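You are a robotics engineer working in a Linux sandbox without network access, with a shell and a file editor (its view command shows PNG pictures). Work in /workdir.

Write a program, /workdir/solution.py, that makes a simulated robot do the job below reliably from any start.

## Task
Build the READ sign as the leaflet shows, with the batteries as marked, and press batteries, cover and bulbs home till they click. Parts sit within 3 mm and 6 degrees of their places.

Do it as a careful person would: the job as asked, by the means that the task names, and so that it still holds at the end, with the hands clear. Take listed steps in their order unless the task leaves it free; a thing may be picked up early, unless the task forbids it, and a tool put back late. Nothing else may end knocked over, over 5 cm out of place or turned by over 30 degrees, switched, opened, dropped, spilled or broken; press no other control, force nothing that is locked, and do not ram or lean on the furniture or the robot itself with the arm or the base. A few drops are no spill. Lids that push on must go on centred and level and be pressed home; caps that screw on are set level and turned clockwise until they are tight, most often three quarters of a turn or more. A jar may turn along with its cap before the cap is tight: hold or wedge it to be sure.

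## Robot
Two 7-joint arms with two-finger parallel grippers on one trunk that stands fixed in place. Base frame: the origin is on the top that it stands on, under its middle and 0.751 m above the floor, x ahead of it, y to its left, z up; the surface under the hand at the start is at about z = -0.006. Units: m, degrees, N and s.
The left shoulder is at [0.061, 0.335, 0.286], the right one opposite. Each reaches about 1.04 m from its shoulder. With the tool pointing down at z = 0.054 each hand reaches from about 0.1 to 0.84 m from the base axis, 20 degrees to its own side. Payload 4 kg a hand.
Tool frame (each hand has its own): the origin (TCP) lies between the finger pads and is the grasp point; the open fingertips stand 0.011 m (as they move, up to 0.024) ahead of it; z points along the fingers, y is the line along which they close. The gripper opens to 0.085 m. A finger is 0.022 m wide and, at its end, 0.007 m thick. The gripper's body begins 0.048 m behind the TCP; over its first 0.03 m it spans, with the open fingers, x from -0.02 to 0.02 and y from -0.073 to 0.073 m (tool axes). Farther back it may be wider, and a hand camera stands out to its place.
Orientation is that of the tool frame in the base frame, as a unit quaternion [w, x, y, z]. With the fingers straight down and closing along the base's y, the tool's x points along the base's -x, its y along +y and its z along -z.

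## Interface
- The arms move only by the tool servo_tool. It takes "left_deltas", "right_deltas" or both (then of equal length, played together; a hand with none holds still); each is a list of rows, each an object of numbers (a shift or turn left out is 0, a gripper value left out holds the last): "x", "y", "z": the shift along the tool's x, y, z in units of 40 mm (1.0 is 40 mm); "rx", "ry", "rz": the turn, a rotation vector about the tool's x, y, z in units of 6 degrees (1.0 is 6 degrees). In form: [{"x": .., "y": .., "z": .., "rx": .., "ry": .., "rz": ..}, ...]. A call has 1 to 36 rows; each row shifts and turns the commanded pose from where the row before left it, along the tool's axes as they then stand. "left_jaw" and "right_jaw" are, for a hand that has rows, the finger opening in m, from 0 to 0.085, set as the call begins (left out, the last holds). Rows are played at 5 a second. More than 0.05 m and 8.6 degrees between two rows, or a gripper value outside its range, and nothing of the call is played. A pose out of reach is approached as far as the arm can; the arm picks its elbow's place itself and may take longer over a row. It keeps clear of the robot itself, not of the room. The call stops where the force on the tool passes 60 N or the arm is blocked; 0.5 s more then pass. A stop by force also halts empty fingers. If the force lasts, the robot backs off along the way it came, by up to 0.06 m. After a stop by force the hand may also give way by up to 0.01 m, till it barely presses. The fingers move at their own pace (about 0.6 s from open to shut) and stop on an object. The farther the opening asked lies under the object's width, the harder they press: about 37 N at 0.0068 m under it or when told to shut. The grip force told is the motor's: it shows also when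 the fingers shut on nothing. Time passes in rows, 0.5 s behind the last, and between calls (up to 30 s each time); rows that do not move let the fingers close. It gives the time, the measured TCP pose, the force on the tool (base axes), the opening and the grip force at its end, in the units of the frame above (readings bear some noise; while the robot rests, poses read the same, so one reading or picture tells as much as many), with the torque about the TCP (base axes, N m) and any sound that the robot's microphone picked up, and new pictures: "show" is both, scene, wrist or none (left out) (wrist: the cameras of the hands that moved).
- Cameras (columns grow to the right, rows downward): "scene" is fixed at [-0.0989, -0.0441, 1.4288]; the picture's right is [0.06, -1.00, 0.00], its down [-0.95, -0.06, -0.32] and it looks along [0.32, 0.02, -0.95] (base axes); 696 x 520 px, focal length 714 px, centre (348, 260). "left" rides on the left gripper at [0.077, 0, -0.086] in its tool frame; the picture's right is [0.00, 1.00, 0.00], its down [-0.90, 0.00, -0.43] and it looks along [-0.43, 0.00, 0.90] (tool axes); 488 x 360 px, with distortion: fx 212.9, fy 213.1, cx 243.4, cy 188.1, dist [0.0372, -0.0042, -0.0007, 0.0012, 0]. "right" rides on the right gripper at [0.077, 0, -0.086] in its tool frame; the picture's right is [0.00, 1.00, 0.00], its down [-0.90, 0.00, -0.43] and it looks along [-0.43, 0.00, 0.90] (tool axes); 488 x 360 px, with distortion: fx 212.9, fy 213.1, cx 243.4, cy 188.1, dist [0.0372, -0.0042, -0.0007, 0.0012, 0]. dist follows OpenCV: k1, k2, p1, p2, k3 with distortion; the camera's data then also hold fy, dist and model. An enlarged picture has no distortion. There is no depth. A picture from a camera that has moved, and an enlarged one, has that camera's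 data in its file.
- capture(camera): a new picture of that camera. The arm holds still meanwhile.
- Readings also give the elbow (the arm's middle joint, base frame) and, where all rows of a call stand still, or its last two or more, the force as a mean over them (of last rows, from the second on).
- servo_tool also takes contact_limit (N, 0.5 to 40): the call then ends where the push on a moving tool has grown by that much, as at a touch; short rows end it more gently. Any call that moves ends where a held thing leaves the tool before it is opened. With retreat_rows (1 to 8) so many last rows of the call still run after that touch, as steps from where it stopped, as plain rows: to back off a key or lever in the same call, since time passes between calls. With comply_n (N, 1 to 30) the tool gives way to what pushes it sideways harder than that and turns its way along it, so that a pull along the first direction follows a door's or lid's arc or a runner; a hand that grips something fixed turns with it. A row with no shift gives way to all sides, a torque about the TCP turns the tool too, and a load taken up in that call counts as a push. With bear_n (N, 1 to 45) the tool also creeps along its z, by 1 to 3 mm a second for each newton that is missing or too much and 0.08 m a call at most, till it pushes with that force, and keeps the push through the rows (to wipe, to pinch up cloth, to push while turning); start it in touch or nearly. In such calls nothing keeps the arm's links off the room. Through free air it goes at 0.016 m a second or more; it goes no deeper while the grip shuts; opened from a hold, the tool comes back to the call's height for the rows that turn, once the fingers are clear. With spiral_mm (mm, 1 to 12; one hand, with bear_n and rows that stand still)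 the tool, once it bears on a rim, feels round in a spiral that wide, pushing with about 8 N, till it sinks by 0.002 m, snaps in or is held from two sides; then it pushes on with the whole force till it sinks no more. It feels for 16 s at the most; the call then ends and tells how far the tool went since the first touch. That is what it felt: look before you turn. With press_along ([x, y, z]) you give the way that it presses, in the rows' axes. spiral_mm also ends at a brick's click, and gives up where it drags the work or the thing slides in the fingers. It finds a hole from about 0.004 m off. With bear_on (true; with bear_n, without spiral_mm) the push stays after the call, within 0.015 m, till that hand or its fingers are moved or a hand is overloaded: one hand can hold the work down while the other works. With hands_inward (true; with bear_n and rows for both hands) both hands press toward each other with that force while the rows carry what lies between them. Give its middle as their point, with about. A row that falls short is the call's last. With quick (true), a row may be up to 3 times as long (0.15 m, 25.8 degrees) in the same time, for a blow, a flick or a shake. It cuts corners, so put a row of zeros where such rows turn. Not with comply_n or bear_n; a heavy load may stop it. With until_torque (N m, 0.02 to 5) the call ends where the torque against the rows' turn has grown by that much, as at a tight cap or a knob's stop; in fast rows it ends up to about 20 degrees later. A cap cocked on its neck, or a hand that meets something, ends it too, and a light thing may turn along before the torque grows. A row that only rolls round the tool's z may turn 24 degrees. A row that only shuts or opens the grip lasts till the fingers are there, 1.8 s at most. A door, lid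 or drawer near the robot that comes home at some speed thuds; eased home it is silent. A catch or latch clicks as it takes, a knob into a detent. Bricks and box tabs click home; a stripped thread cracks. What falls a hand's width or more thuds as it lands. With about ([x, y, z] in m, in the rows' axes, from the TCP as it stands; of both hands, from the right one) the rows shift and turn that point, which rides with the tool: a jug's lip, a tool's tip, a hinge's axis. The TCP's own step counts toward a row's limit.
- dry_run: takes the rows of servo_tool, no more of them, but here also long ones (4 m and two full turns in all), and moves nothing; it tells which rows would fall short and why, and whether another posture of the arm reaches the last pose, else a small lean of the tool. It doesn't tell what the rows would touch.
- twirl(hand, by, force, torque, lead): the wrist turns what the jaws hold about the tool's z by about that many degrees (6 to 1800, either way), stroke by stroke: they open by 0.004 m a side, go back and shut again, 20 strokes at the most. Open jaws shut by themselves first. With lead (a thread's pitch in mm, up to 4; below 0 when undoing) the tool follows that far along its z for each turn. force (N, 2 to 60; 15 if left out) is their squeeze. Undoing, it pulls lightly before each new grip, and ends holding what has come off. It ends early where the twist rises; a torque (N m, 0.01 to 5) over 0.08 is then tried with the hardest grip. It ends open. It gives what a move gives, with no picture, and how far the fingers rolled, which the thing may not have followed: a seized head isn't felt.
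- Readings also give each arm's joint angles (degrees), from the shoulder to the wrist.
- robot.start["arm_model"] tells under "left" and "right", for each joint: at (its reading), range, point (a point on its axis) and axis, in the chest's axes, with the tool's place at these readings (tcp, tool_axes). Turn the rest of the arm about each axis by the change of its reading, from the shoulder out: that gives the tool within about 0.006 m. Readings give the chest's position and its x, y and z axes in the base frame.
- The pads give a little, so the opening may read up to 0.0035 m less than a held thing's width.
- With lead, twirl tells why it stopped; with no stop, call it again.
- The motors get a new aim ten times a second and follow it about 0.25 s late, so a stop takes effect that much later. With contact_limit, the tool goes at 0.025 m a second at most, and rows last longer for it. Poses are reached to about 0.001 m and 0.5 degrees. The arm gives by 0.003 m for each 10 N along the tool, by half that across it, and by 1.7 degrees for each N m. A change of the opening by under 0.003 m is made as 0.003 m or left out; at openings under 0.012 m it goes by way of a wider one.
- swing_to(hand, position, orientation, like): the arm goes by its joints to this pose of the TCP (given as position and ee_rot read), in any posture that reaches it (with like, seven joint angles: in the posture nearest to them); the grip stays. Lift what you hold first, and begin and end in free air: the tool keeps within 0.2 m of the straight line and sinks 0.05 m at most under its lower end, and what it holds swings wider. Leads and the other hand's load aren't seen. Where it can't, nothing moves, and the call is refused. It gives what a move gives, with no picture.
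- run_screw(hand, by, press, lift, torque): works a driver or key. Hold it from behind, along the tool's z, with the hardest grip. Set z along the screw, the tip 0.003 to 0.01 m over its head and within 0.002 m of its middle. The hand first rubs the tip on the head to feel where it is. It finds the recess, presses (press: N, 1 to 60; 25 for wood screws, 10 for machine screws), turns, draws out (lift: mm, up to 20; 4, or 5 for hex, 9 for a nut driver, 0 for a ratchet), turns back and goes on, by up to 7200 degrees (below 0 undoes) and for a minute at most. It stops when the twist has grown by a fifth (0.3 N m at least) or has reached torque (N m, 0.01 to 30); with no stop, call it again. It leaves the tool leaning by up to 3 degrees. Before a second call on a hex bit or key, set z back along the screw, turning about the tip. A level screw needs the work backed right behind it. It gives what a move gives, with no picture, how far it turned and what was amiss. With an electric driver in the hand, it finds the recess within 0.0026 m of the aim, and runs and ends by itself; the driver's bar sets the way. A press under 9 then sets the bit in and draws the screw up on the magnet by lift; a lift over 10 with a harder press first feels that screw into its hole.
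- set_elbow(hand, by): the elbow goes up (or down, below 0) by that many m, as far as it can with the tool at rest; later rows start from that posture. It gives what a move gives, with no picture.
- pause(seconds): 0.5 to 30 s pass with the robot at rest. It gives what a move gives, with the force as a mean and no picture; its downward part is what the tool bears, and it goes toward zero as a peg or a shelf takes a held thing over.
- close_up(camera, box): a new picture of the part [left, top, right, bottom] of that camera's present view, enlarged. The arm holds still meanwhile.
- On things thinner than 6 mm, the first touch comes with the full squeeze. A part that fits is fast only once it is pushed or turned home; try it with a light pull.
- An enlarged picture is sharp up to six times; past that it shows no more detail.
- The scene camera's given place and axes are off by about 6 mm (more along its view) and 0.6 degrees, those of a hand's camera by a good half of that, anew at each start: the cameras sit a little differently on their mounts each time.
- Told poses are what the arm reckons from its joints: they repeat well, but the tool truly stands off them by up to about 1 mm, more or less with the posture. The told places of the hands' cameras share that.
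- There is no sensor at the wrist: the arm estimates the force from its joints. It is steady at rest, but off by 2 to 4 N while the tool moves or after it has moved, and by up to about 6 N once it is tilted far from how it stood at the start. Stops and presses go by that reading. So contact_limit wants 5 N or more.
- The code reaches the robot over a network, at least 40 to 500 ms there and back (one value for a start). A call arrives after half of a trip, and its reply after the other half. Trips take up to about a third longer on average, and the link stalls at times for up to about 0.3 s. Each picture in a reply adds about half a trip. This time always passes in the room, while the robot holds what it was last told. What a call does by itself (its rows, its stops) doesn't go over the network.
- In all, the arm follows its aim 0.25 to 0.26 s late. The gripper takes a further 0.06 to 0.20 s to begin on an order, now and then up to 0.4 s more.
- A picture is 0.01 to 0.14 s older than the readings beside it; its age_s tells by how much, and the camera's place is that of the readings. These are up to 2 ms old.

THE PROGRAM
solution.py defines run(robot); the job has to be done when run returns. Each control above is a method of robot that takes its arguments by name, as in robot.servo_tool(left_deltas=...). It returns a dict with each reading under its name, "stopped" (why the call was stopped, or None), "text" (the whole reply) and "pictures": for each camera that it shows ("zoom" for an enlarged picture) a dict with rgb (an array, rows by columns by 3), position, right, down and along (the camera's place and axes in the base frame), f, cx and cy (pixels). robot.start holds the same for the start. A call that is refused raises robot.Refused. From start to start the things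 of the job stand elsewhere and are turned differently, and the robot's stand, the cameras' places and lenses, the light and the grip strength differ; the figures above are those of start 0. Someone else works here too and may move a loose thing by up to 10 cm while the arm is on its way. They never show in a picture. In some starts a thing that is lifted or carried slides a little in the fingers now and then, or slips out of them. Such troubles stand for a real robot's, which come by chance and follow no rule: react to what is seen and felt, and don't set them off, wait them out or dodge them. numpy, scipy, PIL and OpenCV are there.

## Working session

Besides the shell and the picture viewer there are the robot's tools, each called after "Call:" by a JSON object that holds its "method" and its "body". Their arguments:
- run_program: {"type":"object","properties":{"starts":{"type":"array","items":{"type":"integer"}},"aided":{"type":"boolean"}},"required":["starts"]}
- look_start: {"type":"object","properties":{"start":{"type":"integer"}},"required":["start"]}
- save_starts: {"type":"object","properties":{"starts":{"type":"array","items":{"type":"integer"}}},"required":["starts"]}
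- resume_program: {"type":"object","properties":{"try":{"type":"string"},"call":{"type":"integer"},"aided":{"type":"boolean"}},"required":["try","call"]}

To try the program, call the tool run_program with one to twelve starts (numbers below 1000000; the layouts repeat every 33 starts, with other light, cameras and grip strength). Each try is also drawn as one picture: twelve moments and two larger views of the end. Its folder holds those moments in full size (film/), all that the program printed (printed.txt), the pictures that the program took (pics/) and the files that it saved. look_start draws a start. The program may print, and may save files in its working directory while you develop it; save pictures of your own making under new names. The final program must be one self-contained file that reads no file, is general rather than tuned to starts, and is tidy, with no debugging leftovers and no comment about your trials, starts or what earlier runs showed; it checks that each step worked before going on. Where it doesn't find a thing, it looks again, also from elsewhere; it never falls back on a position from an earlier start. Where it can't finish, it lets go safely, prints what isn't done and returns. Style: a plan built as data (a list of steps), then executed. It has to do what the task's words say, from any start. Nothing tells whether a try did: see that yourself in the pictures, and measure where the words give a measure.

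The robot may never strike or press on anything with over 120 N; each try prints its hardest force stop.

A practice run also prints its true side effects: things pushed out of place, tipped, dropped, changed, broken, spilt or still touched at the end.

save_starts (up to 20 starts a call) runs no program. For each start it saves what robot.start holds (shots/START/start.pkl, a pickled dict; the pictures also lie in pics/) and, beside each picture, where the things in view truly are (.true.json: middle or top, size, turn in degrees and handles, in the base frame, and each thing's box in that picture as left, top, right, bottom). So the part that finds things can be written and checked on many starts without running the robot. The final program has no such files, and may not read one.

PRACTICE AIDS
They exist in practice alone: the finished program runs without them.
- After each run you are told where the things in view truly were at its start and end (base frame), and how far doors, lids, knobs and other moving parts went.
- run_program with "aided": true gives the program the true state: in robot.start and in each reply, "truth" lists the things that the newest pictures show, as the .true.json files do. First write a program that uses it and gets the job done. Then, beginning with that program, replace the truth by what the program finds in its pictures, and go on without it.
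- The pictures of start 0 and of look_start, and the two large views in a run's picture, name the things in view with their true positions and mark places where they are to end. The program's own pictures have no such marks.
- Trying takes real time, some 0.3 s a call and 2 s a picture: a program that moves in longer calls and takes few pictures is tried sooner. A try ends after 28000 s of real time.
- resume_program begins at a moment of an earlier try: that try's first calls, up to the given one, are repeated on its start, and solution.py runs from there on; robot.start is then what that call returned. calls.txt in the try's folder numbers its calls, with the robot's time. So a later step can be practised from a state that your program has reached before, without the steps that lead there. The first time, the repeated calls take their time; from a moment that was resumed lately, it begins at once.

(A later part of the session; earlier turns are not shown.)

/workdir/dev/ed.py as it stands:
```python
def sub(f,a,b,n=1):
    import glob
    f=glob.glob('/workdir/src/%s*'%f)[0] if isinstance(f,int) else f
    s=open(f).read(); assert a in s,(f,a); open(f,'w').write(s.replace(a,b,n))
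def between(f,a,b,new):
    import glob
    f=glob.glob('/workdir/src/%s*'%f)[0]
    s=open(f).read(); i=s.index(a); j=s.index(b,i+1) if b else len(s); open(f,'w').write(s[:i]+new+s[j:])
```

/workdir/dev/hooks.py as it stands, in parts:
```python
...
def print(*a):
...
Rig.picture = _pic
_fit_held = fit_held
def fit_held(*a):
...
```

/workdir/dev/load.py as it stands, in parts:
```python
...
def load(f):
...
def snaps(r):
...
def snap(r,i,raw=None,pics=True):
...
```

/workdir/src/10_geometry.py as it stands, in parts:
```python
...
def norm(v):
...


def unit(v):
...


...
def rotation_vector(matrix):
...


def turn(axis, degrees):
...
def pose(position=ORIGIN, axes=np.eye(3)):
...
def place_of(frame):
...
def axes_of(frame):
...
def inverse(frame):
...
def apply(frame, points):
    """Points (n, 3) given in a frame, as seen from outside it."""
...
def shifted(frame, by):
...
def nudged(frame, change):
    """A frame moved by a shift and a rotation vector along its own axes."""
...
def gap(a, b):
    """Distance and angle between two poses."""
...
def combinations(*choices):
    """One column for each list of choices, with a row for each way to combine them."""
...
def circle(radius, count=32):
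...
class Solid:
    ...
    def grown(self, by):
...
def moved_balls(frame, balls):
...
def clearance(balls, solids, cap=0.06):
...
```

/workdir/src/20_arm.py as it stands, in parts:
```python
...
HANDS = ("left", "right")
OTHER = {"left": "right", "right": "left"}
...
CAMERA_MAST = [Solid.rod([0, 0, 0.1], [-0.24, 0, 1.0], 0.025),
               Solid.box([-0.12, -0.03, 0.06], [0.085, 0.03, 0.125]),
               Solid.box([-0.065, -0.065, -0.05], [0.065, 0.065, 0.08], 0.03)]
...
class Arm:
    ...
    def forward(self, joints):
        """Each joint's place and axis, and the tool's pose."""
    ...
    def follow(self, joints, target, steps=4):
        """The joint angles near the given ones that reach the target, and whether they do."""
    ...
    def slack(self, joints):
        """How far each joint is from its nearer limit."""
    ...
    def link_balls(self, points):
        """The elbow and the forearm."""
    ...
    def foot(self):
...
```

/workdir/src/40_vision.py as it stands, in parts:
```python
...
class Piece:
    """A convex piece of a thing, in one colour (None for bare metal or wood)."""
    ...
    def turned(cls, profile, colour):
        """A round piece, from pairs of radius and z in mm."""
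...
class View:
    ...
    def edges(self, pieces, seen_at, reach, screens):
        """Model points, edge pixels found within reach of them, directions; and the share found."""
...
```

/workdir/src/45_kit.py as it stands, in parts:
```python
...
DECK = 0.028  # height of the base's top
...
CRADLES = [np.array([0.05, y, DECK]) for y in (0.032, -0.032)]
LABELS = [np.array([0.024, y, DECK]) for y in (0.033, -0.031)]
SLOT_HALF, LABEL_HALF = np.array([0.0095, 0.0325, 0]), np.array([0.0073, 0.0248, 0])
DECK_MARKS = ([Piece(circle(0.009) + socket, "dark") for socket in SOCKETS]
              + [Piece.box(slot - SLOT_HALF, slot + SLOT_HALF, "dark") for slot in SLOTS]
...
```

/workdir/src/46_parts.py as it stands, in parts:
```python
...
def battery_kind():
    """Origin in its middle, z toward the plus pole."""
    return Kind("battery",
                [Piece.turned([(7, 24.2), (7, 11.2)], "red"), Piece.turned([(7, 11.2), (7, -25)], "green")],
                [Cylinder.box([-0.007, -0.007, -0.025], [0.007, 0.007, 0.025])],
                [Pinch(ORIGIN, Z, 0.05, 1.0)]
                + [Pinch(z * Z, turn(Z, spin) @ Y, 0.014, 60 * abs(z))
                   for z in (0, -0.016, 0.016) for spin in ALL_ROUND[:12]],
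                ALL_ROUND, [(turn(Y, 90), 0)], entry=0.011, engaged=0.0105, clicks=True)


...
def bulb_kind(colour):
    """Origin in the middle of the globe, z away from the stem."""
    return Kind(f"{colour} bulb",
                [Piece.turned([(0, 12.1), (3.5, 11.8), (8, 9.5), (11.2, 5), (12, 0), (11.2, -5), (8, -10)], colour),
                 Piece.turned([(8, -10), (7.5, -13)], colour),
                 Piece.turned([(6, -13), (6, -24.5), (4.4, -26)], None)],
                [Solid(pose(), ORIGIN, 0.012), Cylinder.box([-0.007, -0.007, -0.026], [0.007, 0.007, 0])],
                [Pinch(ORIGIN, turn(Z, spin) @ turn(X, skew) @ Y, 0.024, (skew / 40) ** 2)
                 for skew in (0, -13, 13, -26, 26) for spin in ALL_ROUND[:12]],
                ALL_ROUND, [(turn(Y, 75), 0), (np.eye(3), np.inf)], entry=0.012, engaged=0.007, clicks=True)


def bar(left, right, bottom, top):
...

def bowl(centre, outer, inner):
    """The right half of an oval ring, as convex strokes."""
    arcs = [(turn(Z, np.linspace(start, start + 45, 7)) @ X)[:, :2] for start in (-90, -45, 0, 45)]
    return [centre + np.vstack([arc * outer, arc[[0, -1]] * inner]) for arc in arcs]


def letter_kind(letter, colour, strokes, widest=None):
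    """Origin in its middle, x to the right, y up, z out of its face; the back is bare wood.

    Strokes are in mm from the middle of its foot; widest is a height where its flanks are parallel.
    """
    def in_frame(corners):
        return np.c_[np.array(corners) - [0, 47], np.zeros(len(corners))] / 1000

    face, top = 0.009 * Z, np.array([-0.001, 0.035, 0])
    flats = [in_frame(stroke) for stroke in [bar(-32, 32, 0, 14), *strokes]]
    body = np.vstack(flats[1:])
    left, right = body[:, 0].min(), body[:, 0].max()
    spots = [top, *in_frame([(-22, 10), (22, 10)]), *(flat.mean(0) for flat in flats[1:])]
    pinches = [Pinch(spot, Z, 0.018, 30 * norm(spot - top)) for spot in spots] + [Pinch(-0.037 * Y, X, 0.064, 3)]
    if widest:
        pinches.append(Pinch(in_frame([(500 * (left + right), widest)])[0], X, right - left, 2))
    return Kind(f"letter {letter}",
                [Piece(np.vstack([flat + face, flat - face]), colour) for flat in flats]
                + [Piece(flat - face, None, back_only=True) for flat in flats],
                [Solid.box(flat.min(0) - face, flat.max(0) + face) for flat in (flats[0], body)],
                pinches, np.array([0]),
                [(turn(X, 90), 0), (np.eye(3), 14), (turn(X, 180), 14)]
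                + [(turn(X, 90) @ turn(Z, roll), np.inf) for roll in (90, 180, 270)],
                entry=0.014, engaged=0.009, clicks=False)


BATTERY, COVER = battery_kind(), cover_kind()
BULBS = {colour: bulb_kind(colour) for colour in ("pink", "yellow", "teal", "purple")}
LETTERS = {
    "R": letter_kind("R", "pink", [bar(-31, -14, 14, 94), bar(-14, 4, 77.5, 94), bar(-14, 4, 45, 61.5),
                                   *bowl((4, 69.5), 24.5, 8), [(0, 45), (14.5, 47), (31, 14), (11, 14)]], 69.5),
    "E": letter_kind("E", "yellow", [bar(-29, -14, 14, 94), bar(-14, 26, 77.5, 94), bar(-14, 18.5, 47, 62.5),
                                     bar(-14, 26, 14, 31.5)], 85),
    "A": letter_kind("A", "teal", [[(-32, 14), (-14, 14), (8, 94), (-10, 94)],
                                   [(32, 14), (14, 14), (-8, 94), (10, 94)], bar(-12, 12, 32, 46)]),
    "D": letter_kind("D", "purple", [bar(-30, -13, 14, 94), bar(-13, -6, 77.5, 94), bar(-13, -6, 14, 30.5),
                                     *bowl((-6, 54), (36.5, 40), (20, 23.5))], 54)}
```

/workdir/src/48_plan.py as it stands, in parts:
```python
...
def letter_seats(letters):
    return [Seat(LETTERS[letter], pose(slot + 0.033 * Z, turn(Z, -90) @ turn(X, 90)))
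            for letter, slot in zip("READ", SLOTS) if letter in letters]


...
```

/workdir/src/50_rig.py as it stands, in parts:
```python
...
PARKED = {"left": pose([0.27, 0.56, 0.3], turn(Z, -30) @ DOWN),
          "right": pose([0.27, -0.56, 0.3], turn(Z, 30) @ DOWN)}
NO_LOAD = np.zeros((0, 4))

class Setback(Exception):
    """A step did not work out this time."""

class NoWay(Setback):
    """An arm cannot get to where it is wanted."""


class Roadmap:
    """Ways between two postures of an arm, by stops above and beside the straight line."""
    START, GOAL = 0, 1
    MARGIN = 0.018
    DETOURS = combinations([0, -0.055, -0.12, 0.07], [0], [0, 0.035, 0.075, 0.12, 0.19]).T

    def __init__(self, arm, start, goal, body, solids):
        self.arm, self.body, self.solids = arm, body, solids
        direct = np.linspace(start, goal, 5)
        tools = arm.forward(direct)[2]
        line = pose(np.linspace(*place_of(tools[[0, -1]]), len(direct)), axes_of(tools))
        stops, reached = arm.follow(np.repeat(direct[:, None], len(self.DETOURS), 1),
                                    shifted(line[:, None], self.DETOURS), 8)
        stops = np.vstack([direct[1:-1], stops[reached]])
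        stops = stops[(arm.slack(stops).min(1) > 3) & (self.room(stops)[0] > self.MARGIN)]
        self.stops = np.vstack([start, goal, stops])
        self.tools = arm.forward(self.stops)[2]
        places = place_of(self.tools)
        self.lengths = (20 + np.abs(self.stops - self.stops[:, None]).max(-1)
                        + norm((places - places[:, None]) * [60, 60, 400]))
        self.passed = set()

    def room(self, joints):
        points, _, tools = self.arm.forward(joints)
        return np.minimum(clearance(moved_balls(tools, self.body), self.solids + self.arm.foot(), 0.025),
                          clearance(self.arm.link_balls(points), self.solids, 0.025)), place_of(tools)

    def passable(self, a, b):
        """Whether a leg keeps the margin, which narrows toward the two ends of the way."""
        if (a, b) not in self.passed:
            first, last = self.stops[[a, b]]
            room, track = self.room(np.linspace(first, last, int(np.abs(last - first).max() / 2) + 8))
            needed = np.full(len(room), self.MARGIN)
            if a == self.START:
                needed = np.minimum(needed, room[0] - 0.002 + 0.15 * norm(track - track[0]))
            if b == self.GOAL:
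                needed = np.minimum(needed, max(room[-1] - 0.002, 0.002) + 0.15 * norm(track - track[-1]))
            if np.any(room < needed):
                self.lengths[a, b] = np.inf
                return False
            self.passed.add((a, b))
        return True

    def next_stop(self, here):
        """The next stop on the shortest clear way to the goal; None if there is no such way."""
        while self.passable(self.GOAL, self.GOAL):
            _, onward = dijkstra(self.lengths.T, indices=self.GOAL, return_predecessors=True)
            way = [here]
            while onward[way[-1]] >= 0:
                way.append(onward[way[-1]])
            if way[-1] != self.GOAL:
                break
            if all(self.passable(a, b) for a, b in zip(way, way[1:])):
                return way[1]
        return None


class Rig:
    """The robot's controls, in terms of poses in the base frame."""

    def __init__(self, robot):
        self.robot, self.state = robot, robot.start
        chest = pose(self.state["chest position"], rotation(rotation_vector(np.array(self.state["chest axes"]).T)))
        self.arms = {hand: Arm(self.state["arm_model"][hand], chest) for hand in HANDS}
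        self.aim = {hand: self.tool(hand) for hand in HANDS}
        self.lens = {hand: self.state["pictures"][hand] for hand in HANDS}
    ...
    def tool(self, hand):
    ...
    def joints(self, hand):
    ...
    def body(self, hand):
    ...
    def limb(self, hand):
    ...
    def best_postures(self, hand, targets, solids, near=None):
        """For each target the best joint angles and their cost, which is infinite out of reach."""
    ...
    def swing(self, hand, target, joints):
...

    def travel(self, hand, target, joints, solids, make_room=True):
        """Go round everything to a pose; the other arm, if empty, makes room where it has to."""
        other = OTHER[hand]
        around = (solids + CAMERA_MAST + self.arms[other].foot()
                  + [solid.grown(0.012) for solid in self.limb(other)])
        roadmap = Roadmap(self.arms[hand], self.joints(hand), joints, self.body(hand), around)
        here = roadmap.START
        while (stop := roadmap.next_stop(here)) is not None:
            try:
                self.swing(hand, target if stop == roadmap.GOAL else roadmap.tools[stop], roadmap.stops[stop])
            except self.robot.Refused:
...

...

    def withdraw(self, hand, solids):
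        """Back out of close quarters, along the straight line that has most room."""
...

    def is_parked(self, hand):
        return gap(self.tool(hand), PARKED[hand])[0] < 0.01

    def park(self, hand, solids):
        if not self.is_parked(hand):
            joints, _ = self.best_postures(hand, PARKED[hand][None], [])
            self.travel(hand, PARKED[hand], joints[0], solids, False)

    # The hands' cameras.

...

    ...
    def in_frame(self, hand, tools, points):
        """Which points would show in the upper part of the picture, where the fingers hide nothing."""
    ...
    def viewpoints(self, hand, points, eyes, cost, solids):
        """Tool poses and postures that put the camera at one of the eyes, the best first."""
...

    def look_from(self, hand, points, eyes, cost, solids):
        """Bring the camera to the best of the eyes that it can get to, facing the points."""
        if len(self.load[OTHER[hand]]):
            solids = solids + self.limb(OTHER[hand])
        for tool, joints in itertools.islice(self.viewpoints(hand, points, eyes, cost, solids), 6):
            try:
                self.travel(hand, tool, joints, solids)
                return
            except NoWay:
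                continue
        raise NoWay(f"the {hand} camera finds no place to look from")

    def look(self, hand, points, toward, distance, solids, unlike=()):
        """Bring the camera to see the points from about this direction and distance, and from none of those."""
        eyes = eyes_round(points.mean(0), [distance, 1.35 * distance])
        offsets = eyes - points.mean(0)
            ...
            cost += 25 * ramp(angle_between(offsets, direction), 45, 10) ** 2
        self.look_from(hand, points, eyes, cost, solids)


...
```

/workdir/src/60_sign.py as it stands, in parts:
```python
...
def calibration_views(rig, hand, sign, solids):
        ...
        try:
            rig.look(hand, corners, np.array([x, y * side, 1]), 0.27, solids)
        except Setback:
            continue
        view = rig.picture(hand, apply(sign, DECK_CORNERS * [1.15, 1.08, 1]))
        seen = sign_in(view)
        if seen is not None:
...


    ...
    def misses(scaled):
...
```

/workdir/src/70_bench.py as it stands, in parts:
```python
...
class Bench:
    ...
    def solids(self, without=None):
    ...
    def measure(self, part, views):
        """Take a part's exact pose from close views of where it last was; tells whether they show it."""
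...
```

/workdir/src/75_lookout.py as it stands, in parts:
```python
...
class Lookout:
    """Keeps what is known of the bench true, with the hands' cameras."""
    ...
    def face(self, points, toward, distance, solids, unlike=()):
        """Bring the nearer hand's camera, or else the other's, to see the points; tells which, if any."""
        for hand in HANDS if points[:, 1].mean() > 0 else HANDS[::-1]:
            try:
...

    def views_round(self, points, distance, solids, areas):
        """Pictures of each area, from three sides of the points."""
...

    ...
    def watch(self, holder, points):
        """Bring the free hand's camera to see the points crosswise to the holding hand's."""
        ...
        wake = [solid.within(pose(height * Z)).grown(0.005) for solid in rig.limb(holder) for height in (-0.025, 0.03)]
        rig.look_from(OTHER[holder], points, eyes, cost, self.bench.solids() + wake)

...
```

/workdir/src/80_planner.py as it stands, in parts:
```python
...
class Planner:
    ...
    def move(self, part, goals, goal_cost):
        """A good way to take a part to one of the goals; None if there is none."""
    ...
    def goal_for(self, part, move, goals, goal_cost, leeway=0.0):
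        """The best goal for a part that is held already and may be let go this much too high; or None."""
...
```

View /tmp/a.png

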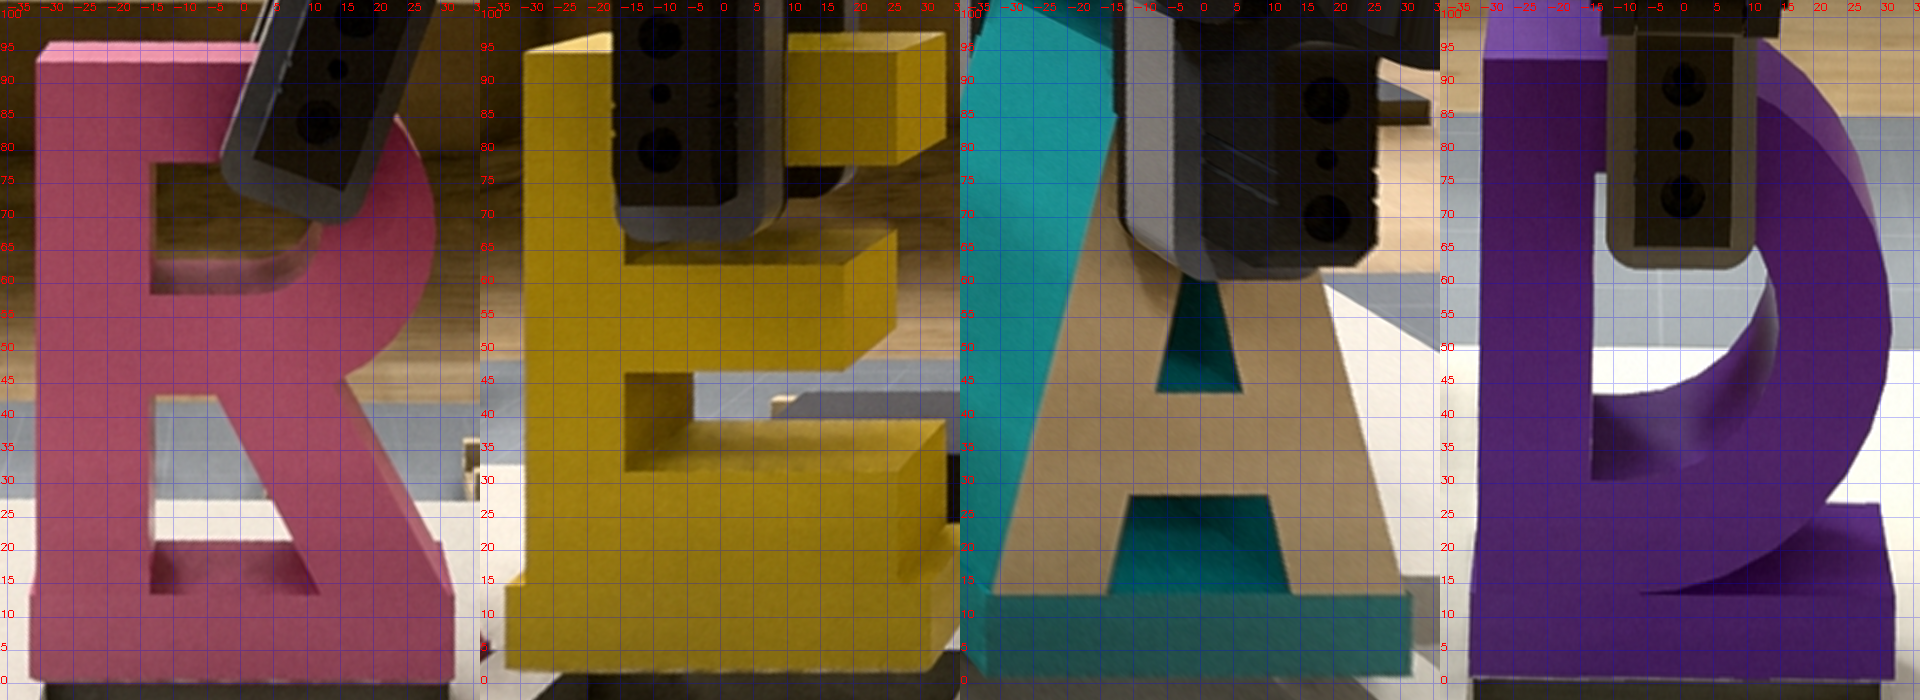

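```bash
cd /workdir; python3 - <<'E'
exec(open('dev/ed.py').read())
sub(45,'LABELS = [np.array([0.024, y, DECK])','LABELS = [np.array([0.024, y, DECK + 0.0004])')
sub(45,'np.array([0.0095, 0.0325, 0])','np.array([0.0094, 0.0324, 0])')
sub(45,'DECK_MARKS = ([Piece(circle(0.009)','DECK_MARKS = ([Piece(circle(0.0091)')
sub(48,'slot + 0.033 * Z','slot + 0.035 * Z')
between(46,'LETTERS = {',None,'''LETTERS = {
    "R": letter_kind("R", "pink", [bar(-31, -14, 14, 94), bar(-14, 4, 78.7, 94), bar(-14, 4, 44, 59.3),
                                   *bowl((4, 69), 25, (8, 9.7), 4), [(-3.8, 44), (14.4, 47), (31, 14), (11.7, 14)]], 69),
    "E": letter_kind("E", "yellow", [bar(-29, -14, 14, 94), bar(-14, 26.8, 77, 94), bar(-14, 19, 46, 62),
                                     bar(-14, 26.8, 14, 31)], 85),
    "A": letter_kind("A", "teal", [[(-31, 14), (-14, 14), (6.2, 94), (-10, 94)],
                                   [(31, 14), (14, 14), (-6.2, 94), (10, 94)], bar(-11, 11, 28.8, 44.1)]),
    "D": letter_kind("D", "purple", [bar(-31, -14, 14, 94), bar(-14, -6, 77, 94), bar(-14, -6, 14, 31),
                                     *bowl((-6, 54), (37, 40), (20.3, 23.3), 6)], 54)}


''')
between(46,'def bowl','def letter_kind','''def bowl(centre, outer, inner, count):
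    """The right half of an oval ring, as so many convex strokes."""
    arcs = [(turn(Z, np.linspace(i, i + 1, 6) * 180 / count - 90) @ X)[:, :2] for i in range(count)]
    return [centre + np.vstack([arc * outer, arc[[0, -1]] * inner]) for arc in arcs]


''')
sub(46,'''                [Piece(np.vstack([flat + face, flat - face]), colour) for flat in flats]
                + [Piece(flat - face, None, back_only=True) for flat in flats],''','''                [Piece(np.vstack([foot + face, foot - face, sole + 0.87 * face, sole - 0.87 * face]), colour)]
                + [Piece(np.vstack([flat + face, flat - face]), colour) for flat in flats[1:]]
                + [Piece(flat - face, None, back_only=True) for flat in flats[1:]],''')
sub(46,'''    body = np.vstack(flats[1:])
''','''    body, foot, sole = np.vstack(flats[1:]), in_frame(bar(-32, 32, 1.2, 14)), in_frame([(-30.8, 0), (30.8, 0)])
''')
sub(46,'entry=0.014, engaged=0.009','entry=0.012, engaged=0.007')
sub(46,'entry=0.011, engaged=0.0105','entry=0.011, engaged=0.0082')
E
cat > /tmp/t8.py <<'E'
exec(open('dev/load.py').read())
def bundle(obs,basis,names):
    n=len(names)
    def res(x):
        out=[]
        for k,(T,VE) in enumerate(obs):
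            y=x[n+12*k:n+12*k+12]
            for j,(v,e) in enumerate(VE):
                p=e[:,:3]+np.tensordot(x[:n]/1e3,basis(e[:,:3]),1)
                out.append(v.misses(np.c_[p,e[:,3:]],shifted(inverse(v.camera)@nudged(T,y[:6]*[3e-3,3e-3,3e-3,3,3,1e-3]),np.r_[y[6+2*j:8+2*j]*3e-4,0])))
        return np.concatenate(out+[x[n:]*.5,x[:n]*.3])
    x0=np.zeros(n+12*len(obs)); s=least_squares(res,x0,loss='soft_l1',f_scale=0.5,max_nfev=12)
    print(len(obs),dict(zip(names,s.x[:n].round(2).tolist())),np.median(abs(res(x0))).round(2),np.median(abs(s.fun)).round(2))
held={'b':[],'l':[]}; lying={'b':[],'l':[]}
for r in (28,7,3):
  for i,raw in enumerate(snaps(r)):
    if b'fit_held' in raw[:40]:
        _,_,a=snap(r,i,raw); k=a[2]; fit,sign=fit_held(*a)
        if 'letter' in k.name: print(k.name,fit.hits,fit.wanted,1e3*place_of(inverse(a[4])@fit.pose),rotation_vector(axes_of(inverse(a[4])@fit.pose)))
        if k.is_round and i not in range(103,120): held['b' if k is BATTERY else 'l'].append((fit.pose,[(v,v.edges(k.pieces,inverse(v.camera)@fit.pose,0.0012,v.screens+a[6])[0]) for v in a[0]]))
    if b'measure' in raw[:40]:
        _,b,(p,V)=snap(r,i,raw); k=p.kind
        if k.is_round and b.measure(p,V): lying['b' if k is BATTERY else 'l'].append((p.pose,[(v,v.edges(k.pieces,inverse(v.camera)@p.pose,0.0012,v.screens+b.solids(p))[0]) for v in V]))
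def bb(p):
    z=p[:,2:]*1e3; return np.array([(z>24)*Z,(abs(z-11.2)<.01)*Z,unit(p*[1,1,0])])
def bl(p):
    z=p[:,2:]*1e3; R=unit(p*[1,1,0]); hat=lambda a,b,c:np.interp(z,[a,b,c],[0,1,0])
    return np.array([hat(9.5,12,30)*unit(p),hat(5,9.5,12)*unit(p),hat(0,5,9.5)*unit(p),hat(-5,0,5)*R,hat(-10,-5,0)*R,hat(-13,-10,-5)*R,hat(-13.01,-12.99,-10)*R,(z<-13.01)*R,(z<-24.4)*Z])
for d in (held,lying):
    bundle(d['b'],bb,'plus mid r'.split()); bundle(d['l'],bl,'top 9.5 5 0 -5 -10 -13 stem tip'.split())
E
python3 /tmp/t8.py
```

```text
letter R [ 85 182  48 249] [ 95 205  48 252] [ 0.2  -0.1  -0.05] [ 0.17  0.   -0.21]
letter E [ 85 194 127 336] [ 86 198 127 340] [-0.24 -1.02  0.07] [ 0.03  0.11 -0.06]
letter A [ 66 101 173 154] [ 81 102 177 158] [-0.08 -0.22  0.  ] [ 0.06  0.02 -0.02]
letter D [ 88 147  66 153] [ 88 171  66 154] [ 0.57 -0.34 -0.19] [ 0.14 -0.08  0.06]
6 {'plus': -0.61, 'mid': -0.27, 'r': -0.08} 1.15 0.19
3 {'top': -0.05, '9.5': -0.02, '5': -0.08, '0': -0.26, '-5': -0.62, '-10': -0.13, '-13': -0.72, 'stem': -0.18, 'tip': 0.0} 0.89 0.35
11 {'plus': -0.73, 'mid': -0.69, 'r': -0.21} 0.81 0.33
8 {'top': 0.03, '9.5': -0.07, '5': -0.04, '0': 0.05, '-5': 0.03, '-10': 0.21, '-13': 0.06, 'stem': -0.16, 'tip': 0.01} 0.57 0.24
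```

```bash
cd /workdir; python3 - <<'E'
exec(open('dev/ed.py').read())
sub(46,'[Piece.turned([(7, 24.2), (7, 11.2)], "red"), Piece.turned([(7, 11.2), (7, -25)], "green")]','[Piece.turned([(6.9, 23.55), (6.9, 10.8)], "red"), Piece.turned([(6.9, 10.8), (6.9, -24.95)], "green")]')
sub(46,'[(6, -13), (6, -24.5), (4.4, -26)]','[(5.9, -13), (5.9, -24.5), (4.3, -26)]')
E
dev/lg 3 | sed -n '/#394 /,/#402 /p;/#420 /,/#429 /p;/#705 /,/#716 /p' | cut -c1-150; dev/lg 3 | grep REFUSED | cut -c1-150| sort | uniq -c;  dev/lg 3 | grep -c "swing [lr]"
```

```text
 #394 servo r t895 [ 248. -261.4 108.2] F[-0.1, 0.1, 0.7] w30.0 
 #395 servo r t896 [ 248.7 -261.1 93.6] F[0.7, -0.4, 1.1] w30.0 
 #396 servo r t898 [ 248.7 -261.2 93.6] F[0.9, -0.4, 1.2] w18.1 {'right_jaw': 0.0} 
 #397 servo r t899 [ 248.4 -261.3 108.4] F[-0.1, 0.0, -0.6] w18.1 
 #398 servo r t902 [ 248.1 -243.7 155.5] F[1.0, -0.5, -0.5] w18.1 
 insert <letter D None> <right lean 19/20 w18+12 tip[-4. 23.7 0. ] c1.9> seat6
 line_up <letter D None> <right lean 19/20 w18+12 tip[-4. 23.7 0. ] c1.9> seat6
 goal_for S69 <letter D None> <right lean 19/20 w18+12 tip[-4. 23.7 0. ] c1.9> . . 0.0036 -> . 0s
 #399 swing r t903 [ 266.3 -136.2 147.1] [ 54 22 -1 117 14 58 25] w18.1 
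 #400 servo r t905 [ 266.3 -136.7 129.5] F[0.1, -0.1, 0.3] w18.1 
PRINT Setback with the letter D: the left camera finds no place to look from
 #401 servo r t936 [ 266.3 -136.6 129.6] F[0.0, -0.2, 0.3] w18.1 
 #402 servo r t940 [ 266.5 -136. 214.6] F[0.1, 0.7, -0.9] w18.1 
 #420 swing r t982 [ 110.9 -131. 150.9] [ 79 8 1 133 2 48 11] w30.0 
 confirm right <letter D [ 111.3 -150.5 39.3] z[ 89 -179]>
 review S75 . -> None 0s
 #423 servo r t985 [ 110.7 -139.7 101.4] F[0.3, 0.4, 0.3] w30.0 
 #424 servo r t987 [ 111.2 -140.2 86.4] F[-0.5, 0.3, -1.0] w30.0 
 #425 servo r t988 [ 111.2 -140.1 86.5] F[-0.2, 0.3, -0.6] w18.1 {'right_jaw': 0.0} 
 #426 servo r t990 [ 110.9 -139.9 101.5] F[0.1, -0.1, -0.1] w18.1 
 #427 servo r t993 [ 111.2 -131.3 150.6] F[0.5, -0.4, -0.7] w18.1 
 insert <letter D None> <right lean 9/9 w18+12 tip[-6.7 23. 0. ] c1.4> seat6
 line_up <letter D None> <right lean 9/9 w18+12 tip[-6.7 23. 0. ] c1.4> seat6
 goal_for S76 <letter D None> <right lean 9/9 w18+12 tip[-6.7 23. 0. ] c1.4> . . 0.0036 -> . 0s
PRINT Setback with the letter D: no clear way for the right arm
 #428 servo r t994 [ 111.2 -131.3 150.5] F[0.6, -0.3, -0.8] w18.1 
goal_for S77 <letter D None> <right lean 9/9 w18+12 tip[-6.7 23. 0. ] c1.4> . . -> . 0s
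lay_down <letter D None> <right lean 9/9 w18+12 tip[-6.7 23. 0. ] c1.4>
 #429 swing r t997 [ 96.4 -140.1 126.2] [ 80 11 -1 137 3 41 6] w18.1 
 #705 swing l t1622 [252.7 224.7 288.5] [ 12 10 1 107 -12 90 110] w36.3 
 #706 swing l t1628 [128.9 169.1 257. ] [129 6 -6 136 32 80 25] w36.3 
 #707 swing l t1631 [ 59. 169. 66.8] [145 45 0 136 35 48 -1] w36.3 
 confirm left <yellow bulb [110. 169.8 4.9] z[ 73 -179]>
 review S144 . -> None 0s
 #710 servo l t1634 [ 97.2 169.4 35.1] F[-1.0, 1.0, -0.4] w36.3 
 #711 servo l t1636 [ 97.5 169.4 19.7] F[-0.5, 1.1, -1.2] w36.3 
 #712 servo l t1638 [ 97.4 169.4 19.6] F[-0.4, 1.0, -0.9] w23.3 {'left_jaw': 0.0} 
 #713 servo l t1639 [ 97.3 169.7 35. ] F[-0.4, 1.0, -2.3] w23.3 
 #714 servo l t1641 [ 59.3 169.3 67.5] F[0.2, -0.3, -2.5] w23.3 
 insert <yellow bulb None> <left lean 50/23 w24+12 tip[-1.2 -0. -6. ] c6.9> seat10
 line_up <yellow bulb None> <left lean 50/23 w24+12 tip[-1.2 -0. -6. ] c6.9> seat10
 goal_for S145 <yellow bulb None> <left lean 50/23 w24+12 tip[-1.2 -0. -6. ] c6.9> . . 0.0028 -> . 0s
PRINT Setback with the yellow bulb: no clear way for the left arm
 #715 servo l t1644 [ 59.5 169.2 67.4] F[0.3, -0.3, -2.5] w23.3 
goal_for S146 <yellow bulb None> <left lean 50/23 w24+12 tip[-1.2 -0. -6. ] c6.9> . . -> . 0s
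lay_down <yellow bulb None> <left lean 50/51 w24+12 tip[-1.2 -0. -6. ] c6.9>
PRINT Setback with the yellow bulb: no clear way for the left arm
 #716 servo l t1646 [ 59.5 169.2 67.3] F[0.2, -0.4, -2.4] w23.3 
227
```

```bash
cd /workdir; cat > /tmp/t9.py <<'E'
exec(open('dev/load.py').read())
for i in (76,145):
    _,pl,(part,move,goals,gc,lee)=snap(3,i); rig=pl.rig; h=move.hand
    g=pl.goal_for(part,move,goals,gc,lee); T=shifted(g@move.grip.in_part,0.04*Z); S=pl.bench.solids()
    q,c=rig.best_postures(h,T[None],S,rig.joints(h)); print(rig.joints(h),q,c)
    around=S+CAMERA_MAST+rig.arms[OTHER[h]].foot()+rig.limb(OTHER[h]); R=Roadmap(rig.arms[h],rig.joints(h),q[0],rig.body(h),around)
    print(len(R.stops),R.room(np.linspace(rig.joints(h),q[0],20))[0]*1e3)
    print([R.passable(0,b) for b in range(2,len(R.stops))].count(True),[R.passable(b,1) for b in range(2,len(R.stops))].count(True), R.passable(1,1))
    B=moved_balls(rig.tool(h),rig.body(h)); print([(j,round(1e3*clearance(B,[s]),1)) for j,s in enumerate(around+rig.arms[h].foot()) if clearance(B,[s])<0.03],len(S),len(around))
    B=rig.arms[h].link_balls(rig.arms[h].forward(rig.joints(h))[0]); print([(j,round(1e3*clearance(B,[s]),1)) for j,s in enumerate(around) if clearance(B,[s])<0.03])
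E
python3 /tmp/t9.py; grep -c REFUSED runs/015_start*/log.txt
```

```text
[ 77.9   8.6  -0.2 133.1   2.7  48.2  10.8] [[ 49.72  15.91   0.06 123.36   8.69  48.64  34.73]] [0.19]
95 [25.   25.   25.   25.   25.   25.   25.   25.   25.   25.   25.   25.   25.   25.   25.   18.92 13.33 11.36 13.76 17.  ]
87 0 True
[] 46 65
[]
[145.4  45.5   0.5 136.5  34.8  48.1  -1.1] [[  84.76   33.23    0.04  111.65   28.57   49.57 -136.95]] [0.91]
47 [ 25.    25.    25.    17.33  -1.13  -8.72 -24.75 -37.73 -32.72 -46.33 -65.41 -69.54 -53.32 -33.33 -21.2   -1.87   4.39  12.07  17.7   22.05]
19 18 True
[] 46 65
[]
runs/015_start28/log.txt:0
runs/015_start3/log.txt:0
runs/015_start7/log.txt:0
```

```bash
cd /workdir; python3 - <<'E'
exec(open('dev/ed.py').read())
between(50,'class Roadmap:','class Rig:','''class Roadmap:
    """Ways between two postures of an arm, by stops beside the straight line and farther off."""
    START, GOAL = 0, 1
    DETOURS = combinations([0, -0.055, -0.12, 0.07], [0], [0, 0.035, 0.075, 0.12, 0.19]).T
    SCATTER = np.random.default_rng(0).normal([0, -8, 0, -15, 0, 5, 0], [30, 15, 10, 18, 25, 25, 25], (5, 40, 7))

    def __init__(self, arm, start, goal, body, solids, margin):
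        self.arm, self.body, self.solids, self.margin = arm, body, solids, margin
        direct = np.linspace(start, goal, 5)
        tools = arm.forward(direct)[2]
        line = pose(np.linspace(*place_of(tools[[0, -1]]), len(direct)), axes_of(tools))
        stops, reached = arm.follow(np.repeat(direct[:, None], len(self.DETOURS), 1),
                                    shifted(line[:, None], self.DETOURS), 8)
        stops = np.vstack([direct[1:-1], stops[reached], *(direct[:, None] + self.SCATTER)])
        stops = stops[(arm.slack(stops).min(1) > 3) & (self.room(stops)[0] > margin)]
        self.stops = np.vstack([start, goal, stops])
        self.tools = arm.forward(self.stops)[2]
        places = place_of(self.tools)
        self.lengths = (20 + np.abs(self.stops - self.stops[:, None]).max(-1)
                        + norm((places - places[:, None]) * [60, 60, 400]))
        self.passed = set()

    def room(self, joints):
        points, _, tools = self.arm.forward(joints)
        return np.minimum(clearance(moved_balls(tools, self.body), self.solids + self.arm.foot(), 0.025),
                          clearance(self.arm.link_balls(points), self.solids, 0.025)), place_of(tools)

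    def passable(self, a, b):
        """Whether a leg keeps the margin, which narrows toward the two ends of the way."""
        if (a, b) not in self.passed:
            first, last = self.stops[[a, b]]
            room, track = self.room(np.linspace(first, last, int(np.abs(last - first).max() / 2) + 8))
            needed = np.full(len(room), self.margin)
            if a == self.START:
                needed = np.minimum(needed, room[0] - 0.002 + 0.15 * norm(track - track[0]))
            if b == self.GOAL:
                needed = np.minimum(needed, max(room[-1] - 0.002, 0.002) + 0.15 * norm(track - track[-1]))
            if np.any(room < needed):
                self.block(a, b)
                return False
            self.passed.add((a, b))
        return True

    def block(self, a, b):
        """Rule a leg out, and trust its two stops a little less."""
        self.lengths[a, b] = np.inf
        self.lengths[:, [a, b]] += 6

    def next_stop(self, here):
        """The next stop on a short clear way to the goal; None if no such way turns up."""
        for _ in range(400 * self.passable(self.GOAL, self.GOAL)):
            _, onward = dijkstra(self.lengths.T, indices=self.GOAL, return_predecessors=True)
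            way = [here]
            while onward[way[-1]] >= 0:
                way.append(onward[way[-1]])
            if way[-1] != self.GOAL:
                break
            if all(self.passable(a, b) for a, b in zip(way, way[1:])):
                return way[1]
        return None


''')
between(50,'    def travel(','    def withdraw','''    def travel(self, hand, target, joints, solids, margins=MARGINS):
        """Go round everything to a pose, with the first of the margins that leaves a way; tells whether one did."""
        other = OTHER[hand]
        around = (solids + CAMERA_MAST + self.arms[other].foot()
                  + [solid.grown(0.012) for solid in self.limb(other)])
        for margin in margins:
            roadmap = Roadmap(self.arms[hand], self.joints(hand), joints, self.body(hand), around, margin)
            here = roadmap.START
            while (stop := roadmap.next_stop(here)) is not None:
                try:
                    self.swing(hand, target if stop == roadmap.GOAL else roadmap.tools[stop], roadmap.stops[stop])
                    here = stop
                except self.robot.Refused:
                    roadmap.block(here, stop)
                if here == roadmap.GOAL:
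                    return True
        return False

    def go(self, hand, target, solids):
        joints, cost = self.best_postures(hand, target[None], solids, self.joints(hand))
        if np.isinf(cost[0]) or not self.travel(hand, target, joints[0], solids):
            raise Setback(f"no clear way for the {hand} arm")

''')
between(50,'    def is_parked','    # The hands','''    def park(self, hand, solids):
        if gap(self.tool(hand), PARKED[hand])[0] > 0.01:
            self.go(hand, PARKED[hand], solids)

''')
between(50,'class NoWay','class Roadmap','')
sub(50,'NO_LOAD =','MARGINS = (0.018, 0.01, 0.005)\nNO_LOAD =')
between(50,'    def look_from','    def look(','''    def look_from(self, hand, points, eyes, cost, solids):
        """Bring the camera to the best of the eyes that it can get to, facing the points; tells whether it did."""
        other = OTHER[hand]
        is_busy = len(self.load[other]) > 0
        for tool, joints in itertools.islice(self.viewpoints(hand, points, eyes, cost,
                                                             solids + is_busy * self.limb(other)), 9):
            if self.travel(hand, tool, joints, solids, MARGINS[:1]):
                return True
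            if not is_busy:
                self.park(other, solids)
            if self.travel(hand, tool, joints, solids, MARGINS[is_busy:2]):
                return True
        return False

''')
sub(50,'''        self.look_from(hand, points, eyes, cost, solids)
''','''        return self.look_from(hand, points, eyes, cost, solids)
''')
sub(60,'''        try:
            rig.look(hand, corners, np.array([x, y * side, 1]), 0.27, solids)
        except Setback:
            continue
''','''        if not rig.look(hand, corners, np.array([x, y * side, 1]), 0.27, solids):
            continue
''')
between(75,'        for hand in HANDS if points','    def views_round','''        hands = HANDS if points[:, 1].mean() > 0 else HANDS[::-1]
        return next((hand for hand in hands if self.rig.look(hand, points, toward, distance, solids, unlike)), None)

''')
sub(75,'        rig.look_from(OTHER[holder]','        return rig.look_from(OTHER[holder]')
E
cat >> dev/load.py <<'E'
class Fake:
    class Refused(Exception): pass
    def __init__(s,rig): s.rig=rig; rig.robot=s; s.n=0
    def put(s,h,q):
        T=s.rig.arms[h].forward(np.array(q))[2]; st=dict(s.rig.state,stopped=None); st[h+'_position']=place_of(T); st[h+'_ee_rot']=Rotation.from_matrix(axes_of(T)).as_quat(scalar_first=True); st[h+'_joint angles']=q; s.rig.state=st; s.rig.aim[h]=T; return st
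    def swing_to(s,hand,position,orientation,like): s.n+=1; return s.put(hand,like)
E
cat > /tmp/t9.py <<'E'
exec(open('dev/load.py').read())
for i in (69,76,145):
    _,pl,(part,move,goals,gc,lee)=snap(3,i); rig=pl.rig; h=move.hand; F=Fake(rig); t=time.time()
    g=pl.goal_for(part,move,goals,gc,lee); T=shifted(g@move.grip.in_part,0.04*Z); S=pl.bench.solids()
    rig.go(h,T,S); print(i,F.n,time.time()-t)
    F.put(h,rig.best_postures(h,shifted(T,-0.02*Z)[None],S)[0][0]); L=Lookout.__new__(Lookout); L.rig=rig; L.bench=pl.bench
    P=apply(shifted(g,0.02*Z),part.kind.points); low=P[P[:,2]<P[:,2].min()+0.021]; t=time.time()
    tr=rig.travel
    def travel(hand,tool,joints,*a):
        r=tr(hand,tool,joints,*a); print('  ',r,place_of(tool)*1e3,joints.round()); return r
    rig.travel=travel
    print(L.watch(h,low[::1+len(low)//24]),F.n,time.time()-t)
E
python3 /tmp/t9.py
```

```text
69 1 0.057848215103149414
   False [  77.4  -129.38  114.08] [139.  67.  39.  82.  22.  75. -56.]
   False [  77.4  -129.38  114.08] [139.  67.  39.  82.  22.  75. -56.]
   False [ 132.46 -142.12   71.88] [ 136.   65.   40.   93.   24.   54. -128.]
   False [ 132.46 -142.12   71.88] [ 136.   65.   40.   93.   24.   54. -128.]
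   False [ 152.4  -173.93  114.49] [ 87.  64. -41.  93.  85. 102. 101.]
   False [ 152.4  -173.93  114.49] [ 87.  64. -41.  93.  85. 102. 101.]
   False [ -14.87 -142.12  108.15] [ 137.   70.   19.   70.   37.   92. -140.]
   False [ -14.87 -142.12  108.15] [ 137.   70.   19.   70.   37.   92. -140.]
   False [  35.29 -173.72  215.71] [139.  57.  43.  71.  19.  84.  98.]
   False [  35.29 -173.72  215.71] [139.  57.  43.  71.  19.  84.  98.]
   False [  11.66 -173.89  177.13] [ 139.   62.   41.   69.   17.   85. -145.]
   False [  11.66 -173.89  177.13] [ 139.   62.   41.   69.   17.   85. -145.]
   True [ 133.25 -110.14  300.86] [ 74.  24. -41.  92.  47.  83.  26.]
True 4 44.602779150009155
76 2 0.27904510498046875
   False [  77.4  -129.91  114.08] [139.  67.  39.  82.  22.  75. -56.]
   False [  77.4  -129.91  114.08] [139.  67.  39.  82.  22.  75. -56.]
   False [  12.23 -148.14  181.93] [142.  62.  41.  72.  19.  87. -18.]
   False [  12.23 -148.14  181.93] [142.  62.  41.  72.  19.  87. -18.]
   False [  -9.08 -169.45  125.95] [137.  75.  37.  56.  20.  97. -81.]
   False [  -9.08 -169.45  125.95] [137.  75.  37.  56.  20.  97. -81.]
   False [ -14.87 -142.65  108.15] [ 137.   70.   19.   70.   37.   92. -140.]
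   False [ -14.87 -142.65  108.15] [ 137.   70.   19.   70.   37.   92. -140.]
   False [  35.29 -174.25  215.71] [139.  57.  43.  71.  19.  84.  98.]
   False [  35.29 -174.25  215.71] [139.  57.  43.  71.  19.  84.  98.]
   False [  30.16 -154.46  211.06] [146.  63.  64.  73.  -1.  83. -29.]
   False [  30.16 -154.46  211.06] [146.  63.  64.  73.  -1.  83. -29.]
   True [  97.73 -142.65  156.29] [  85.   53.  -47.   91.   69.   97. -153.]
True 4 40.97849440574646
145 3 4.497269153594971
   False [  -2.86 -101.07  219.77] [132.  31. -36. 127.  44.  89.  35.]
   False [  -2.86 -101.07  219.77] [132.  31. -36. 127.  44.  89.  35.]
   False [-49.45 -94.36 140.45] [146.  53. -23. 116.  46.  91. 117.]
   False [-49.45 -94.36 140.45] [146.  53. -23. 116.  46.  91. 117.]
   True [ -16.34 -176.31  114.07] [-149.   64.   40.  130.    9.   55. -119.]
True 4 14.159975528717041
```

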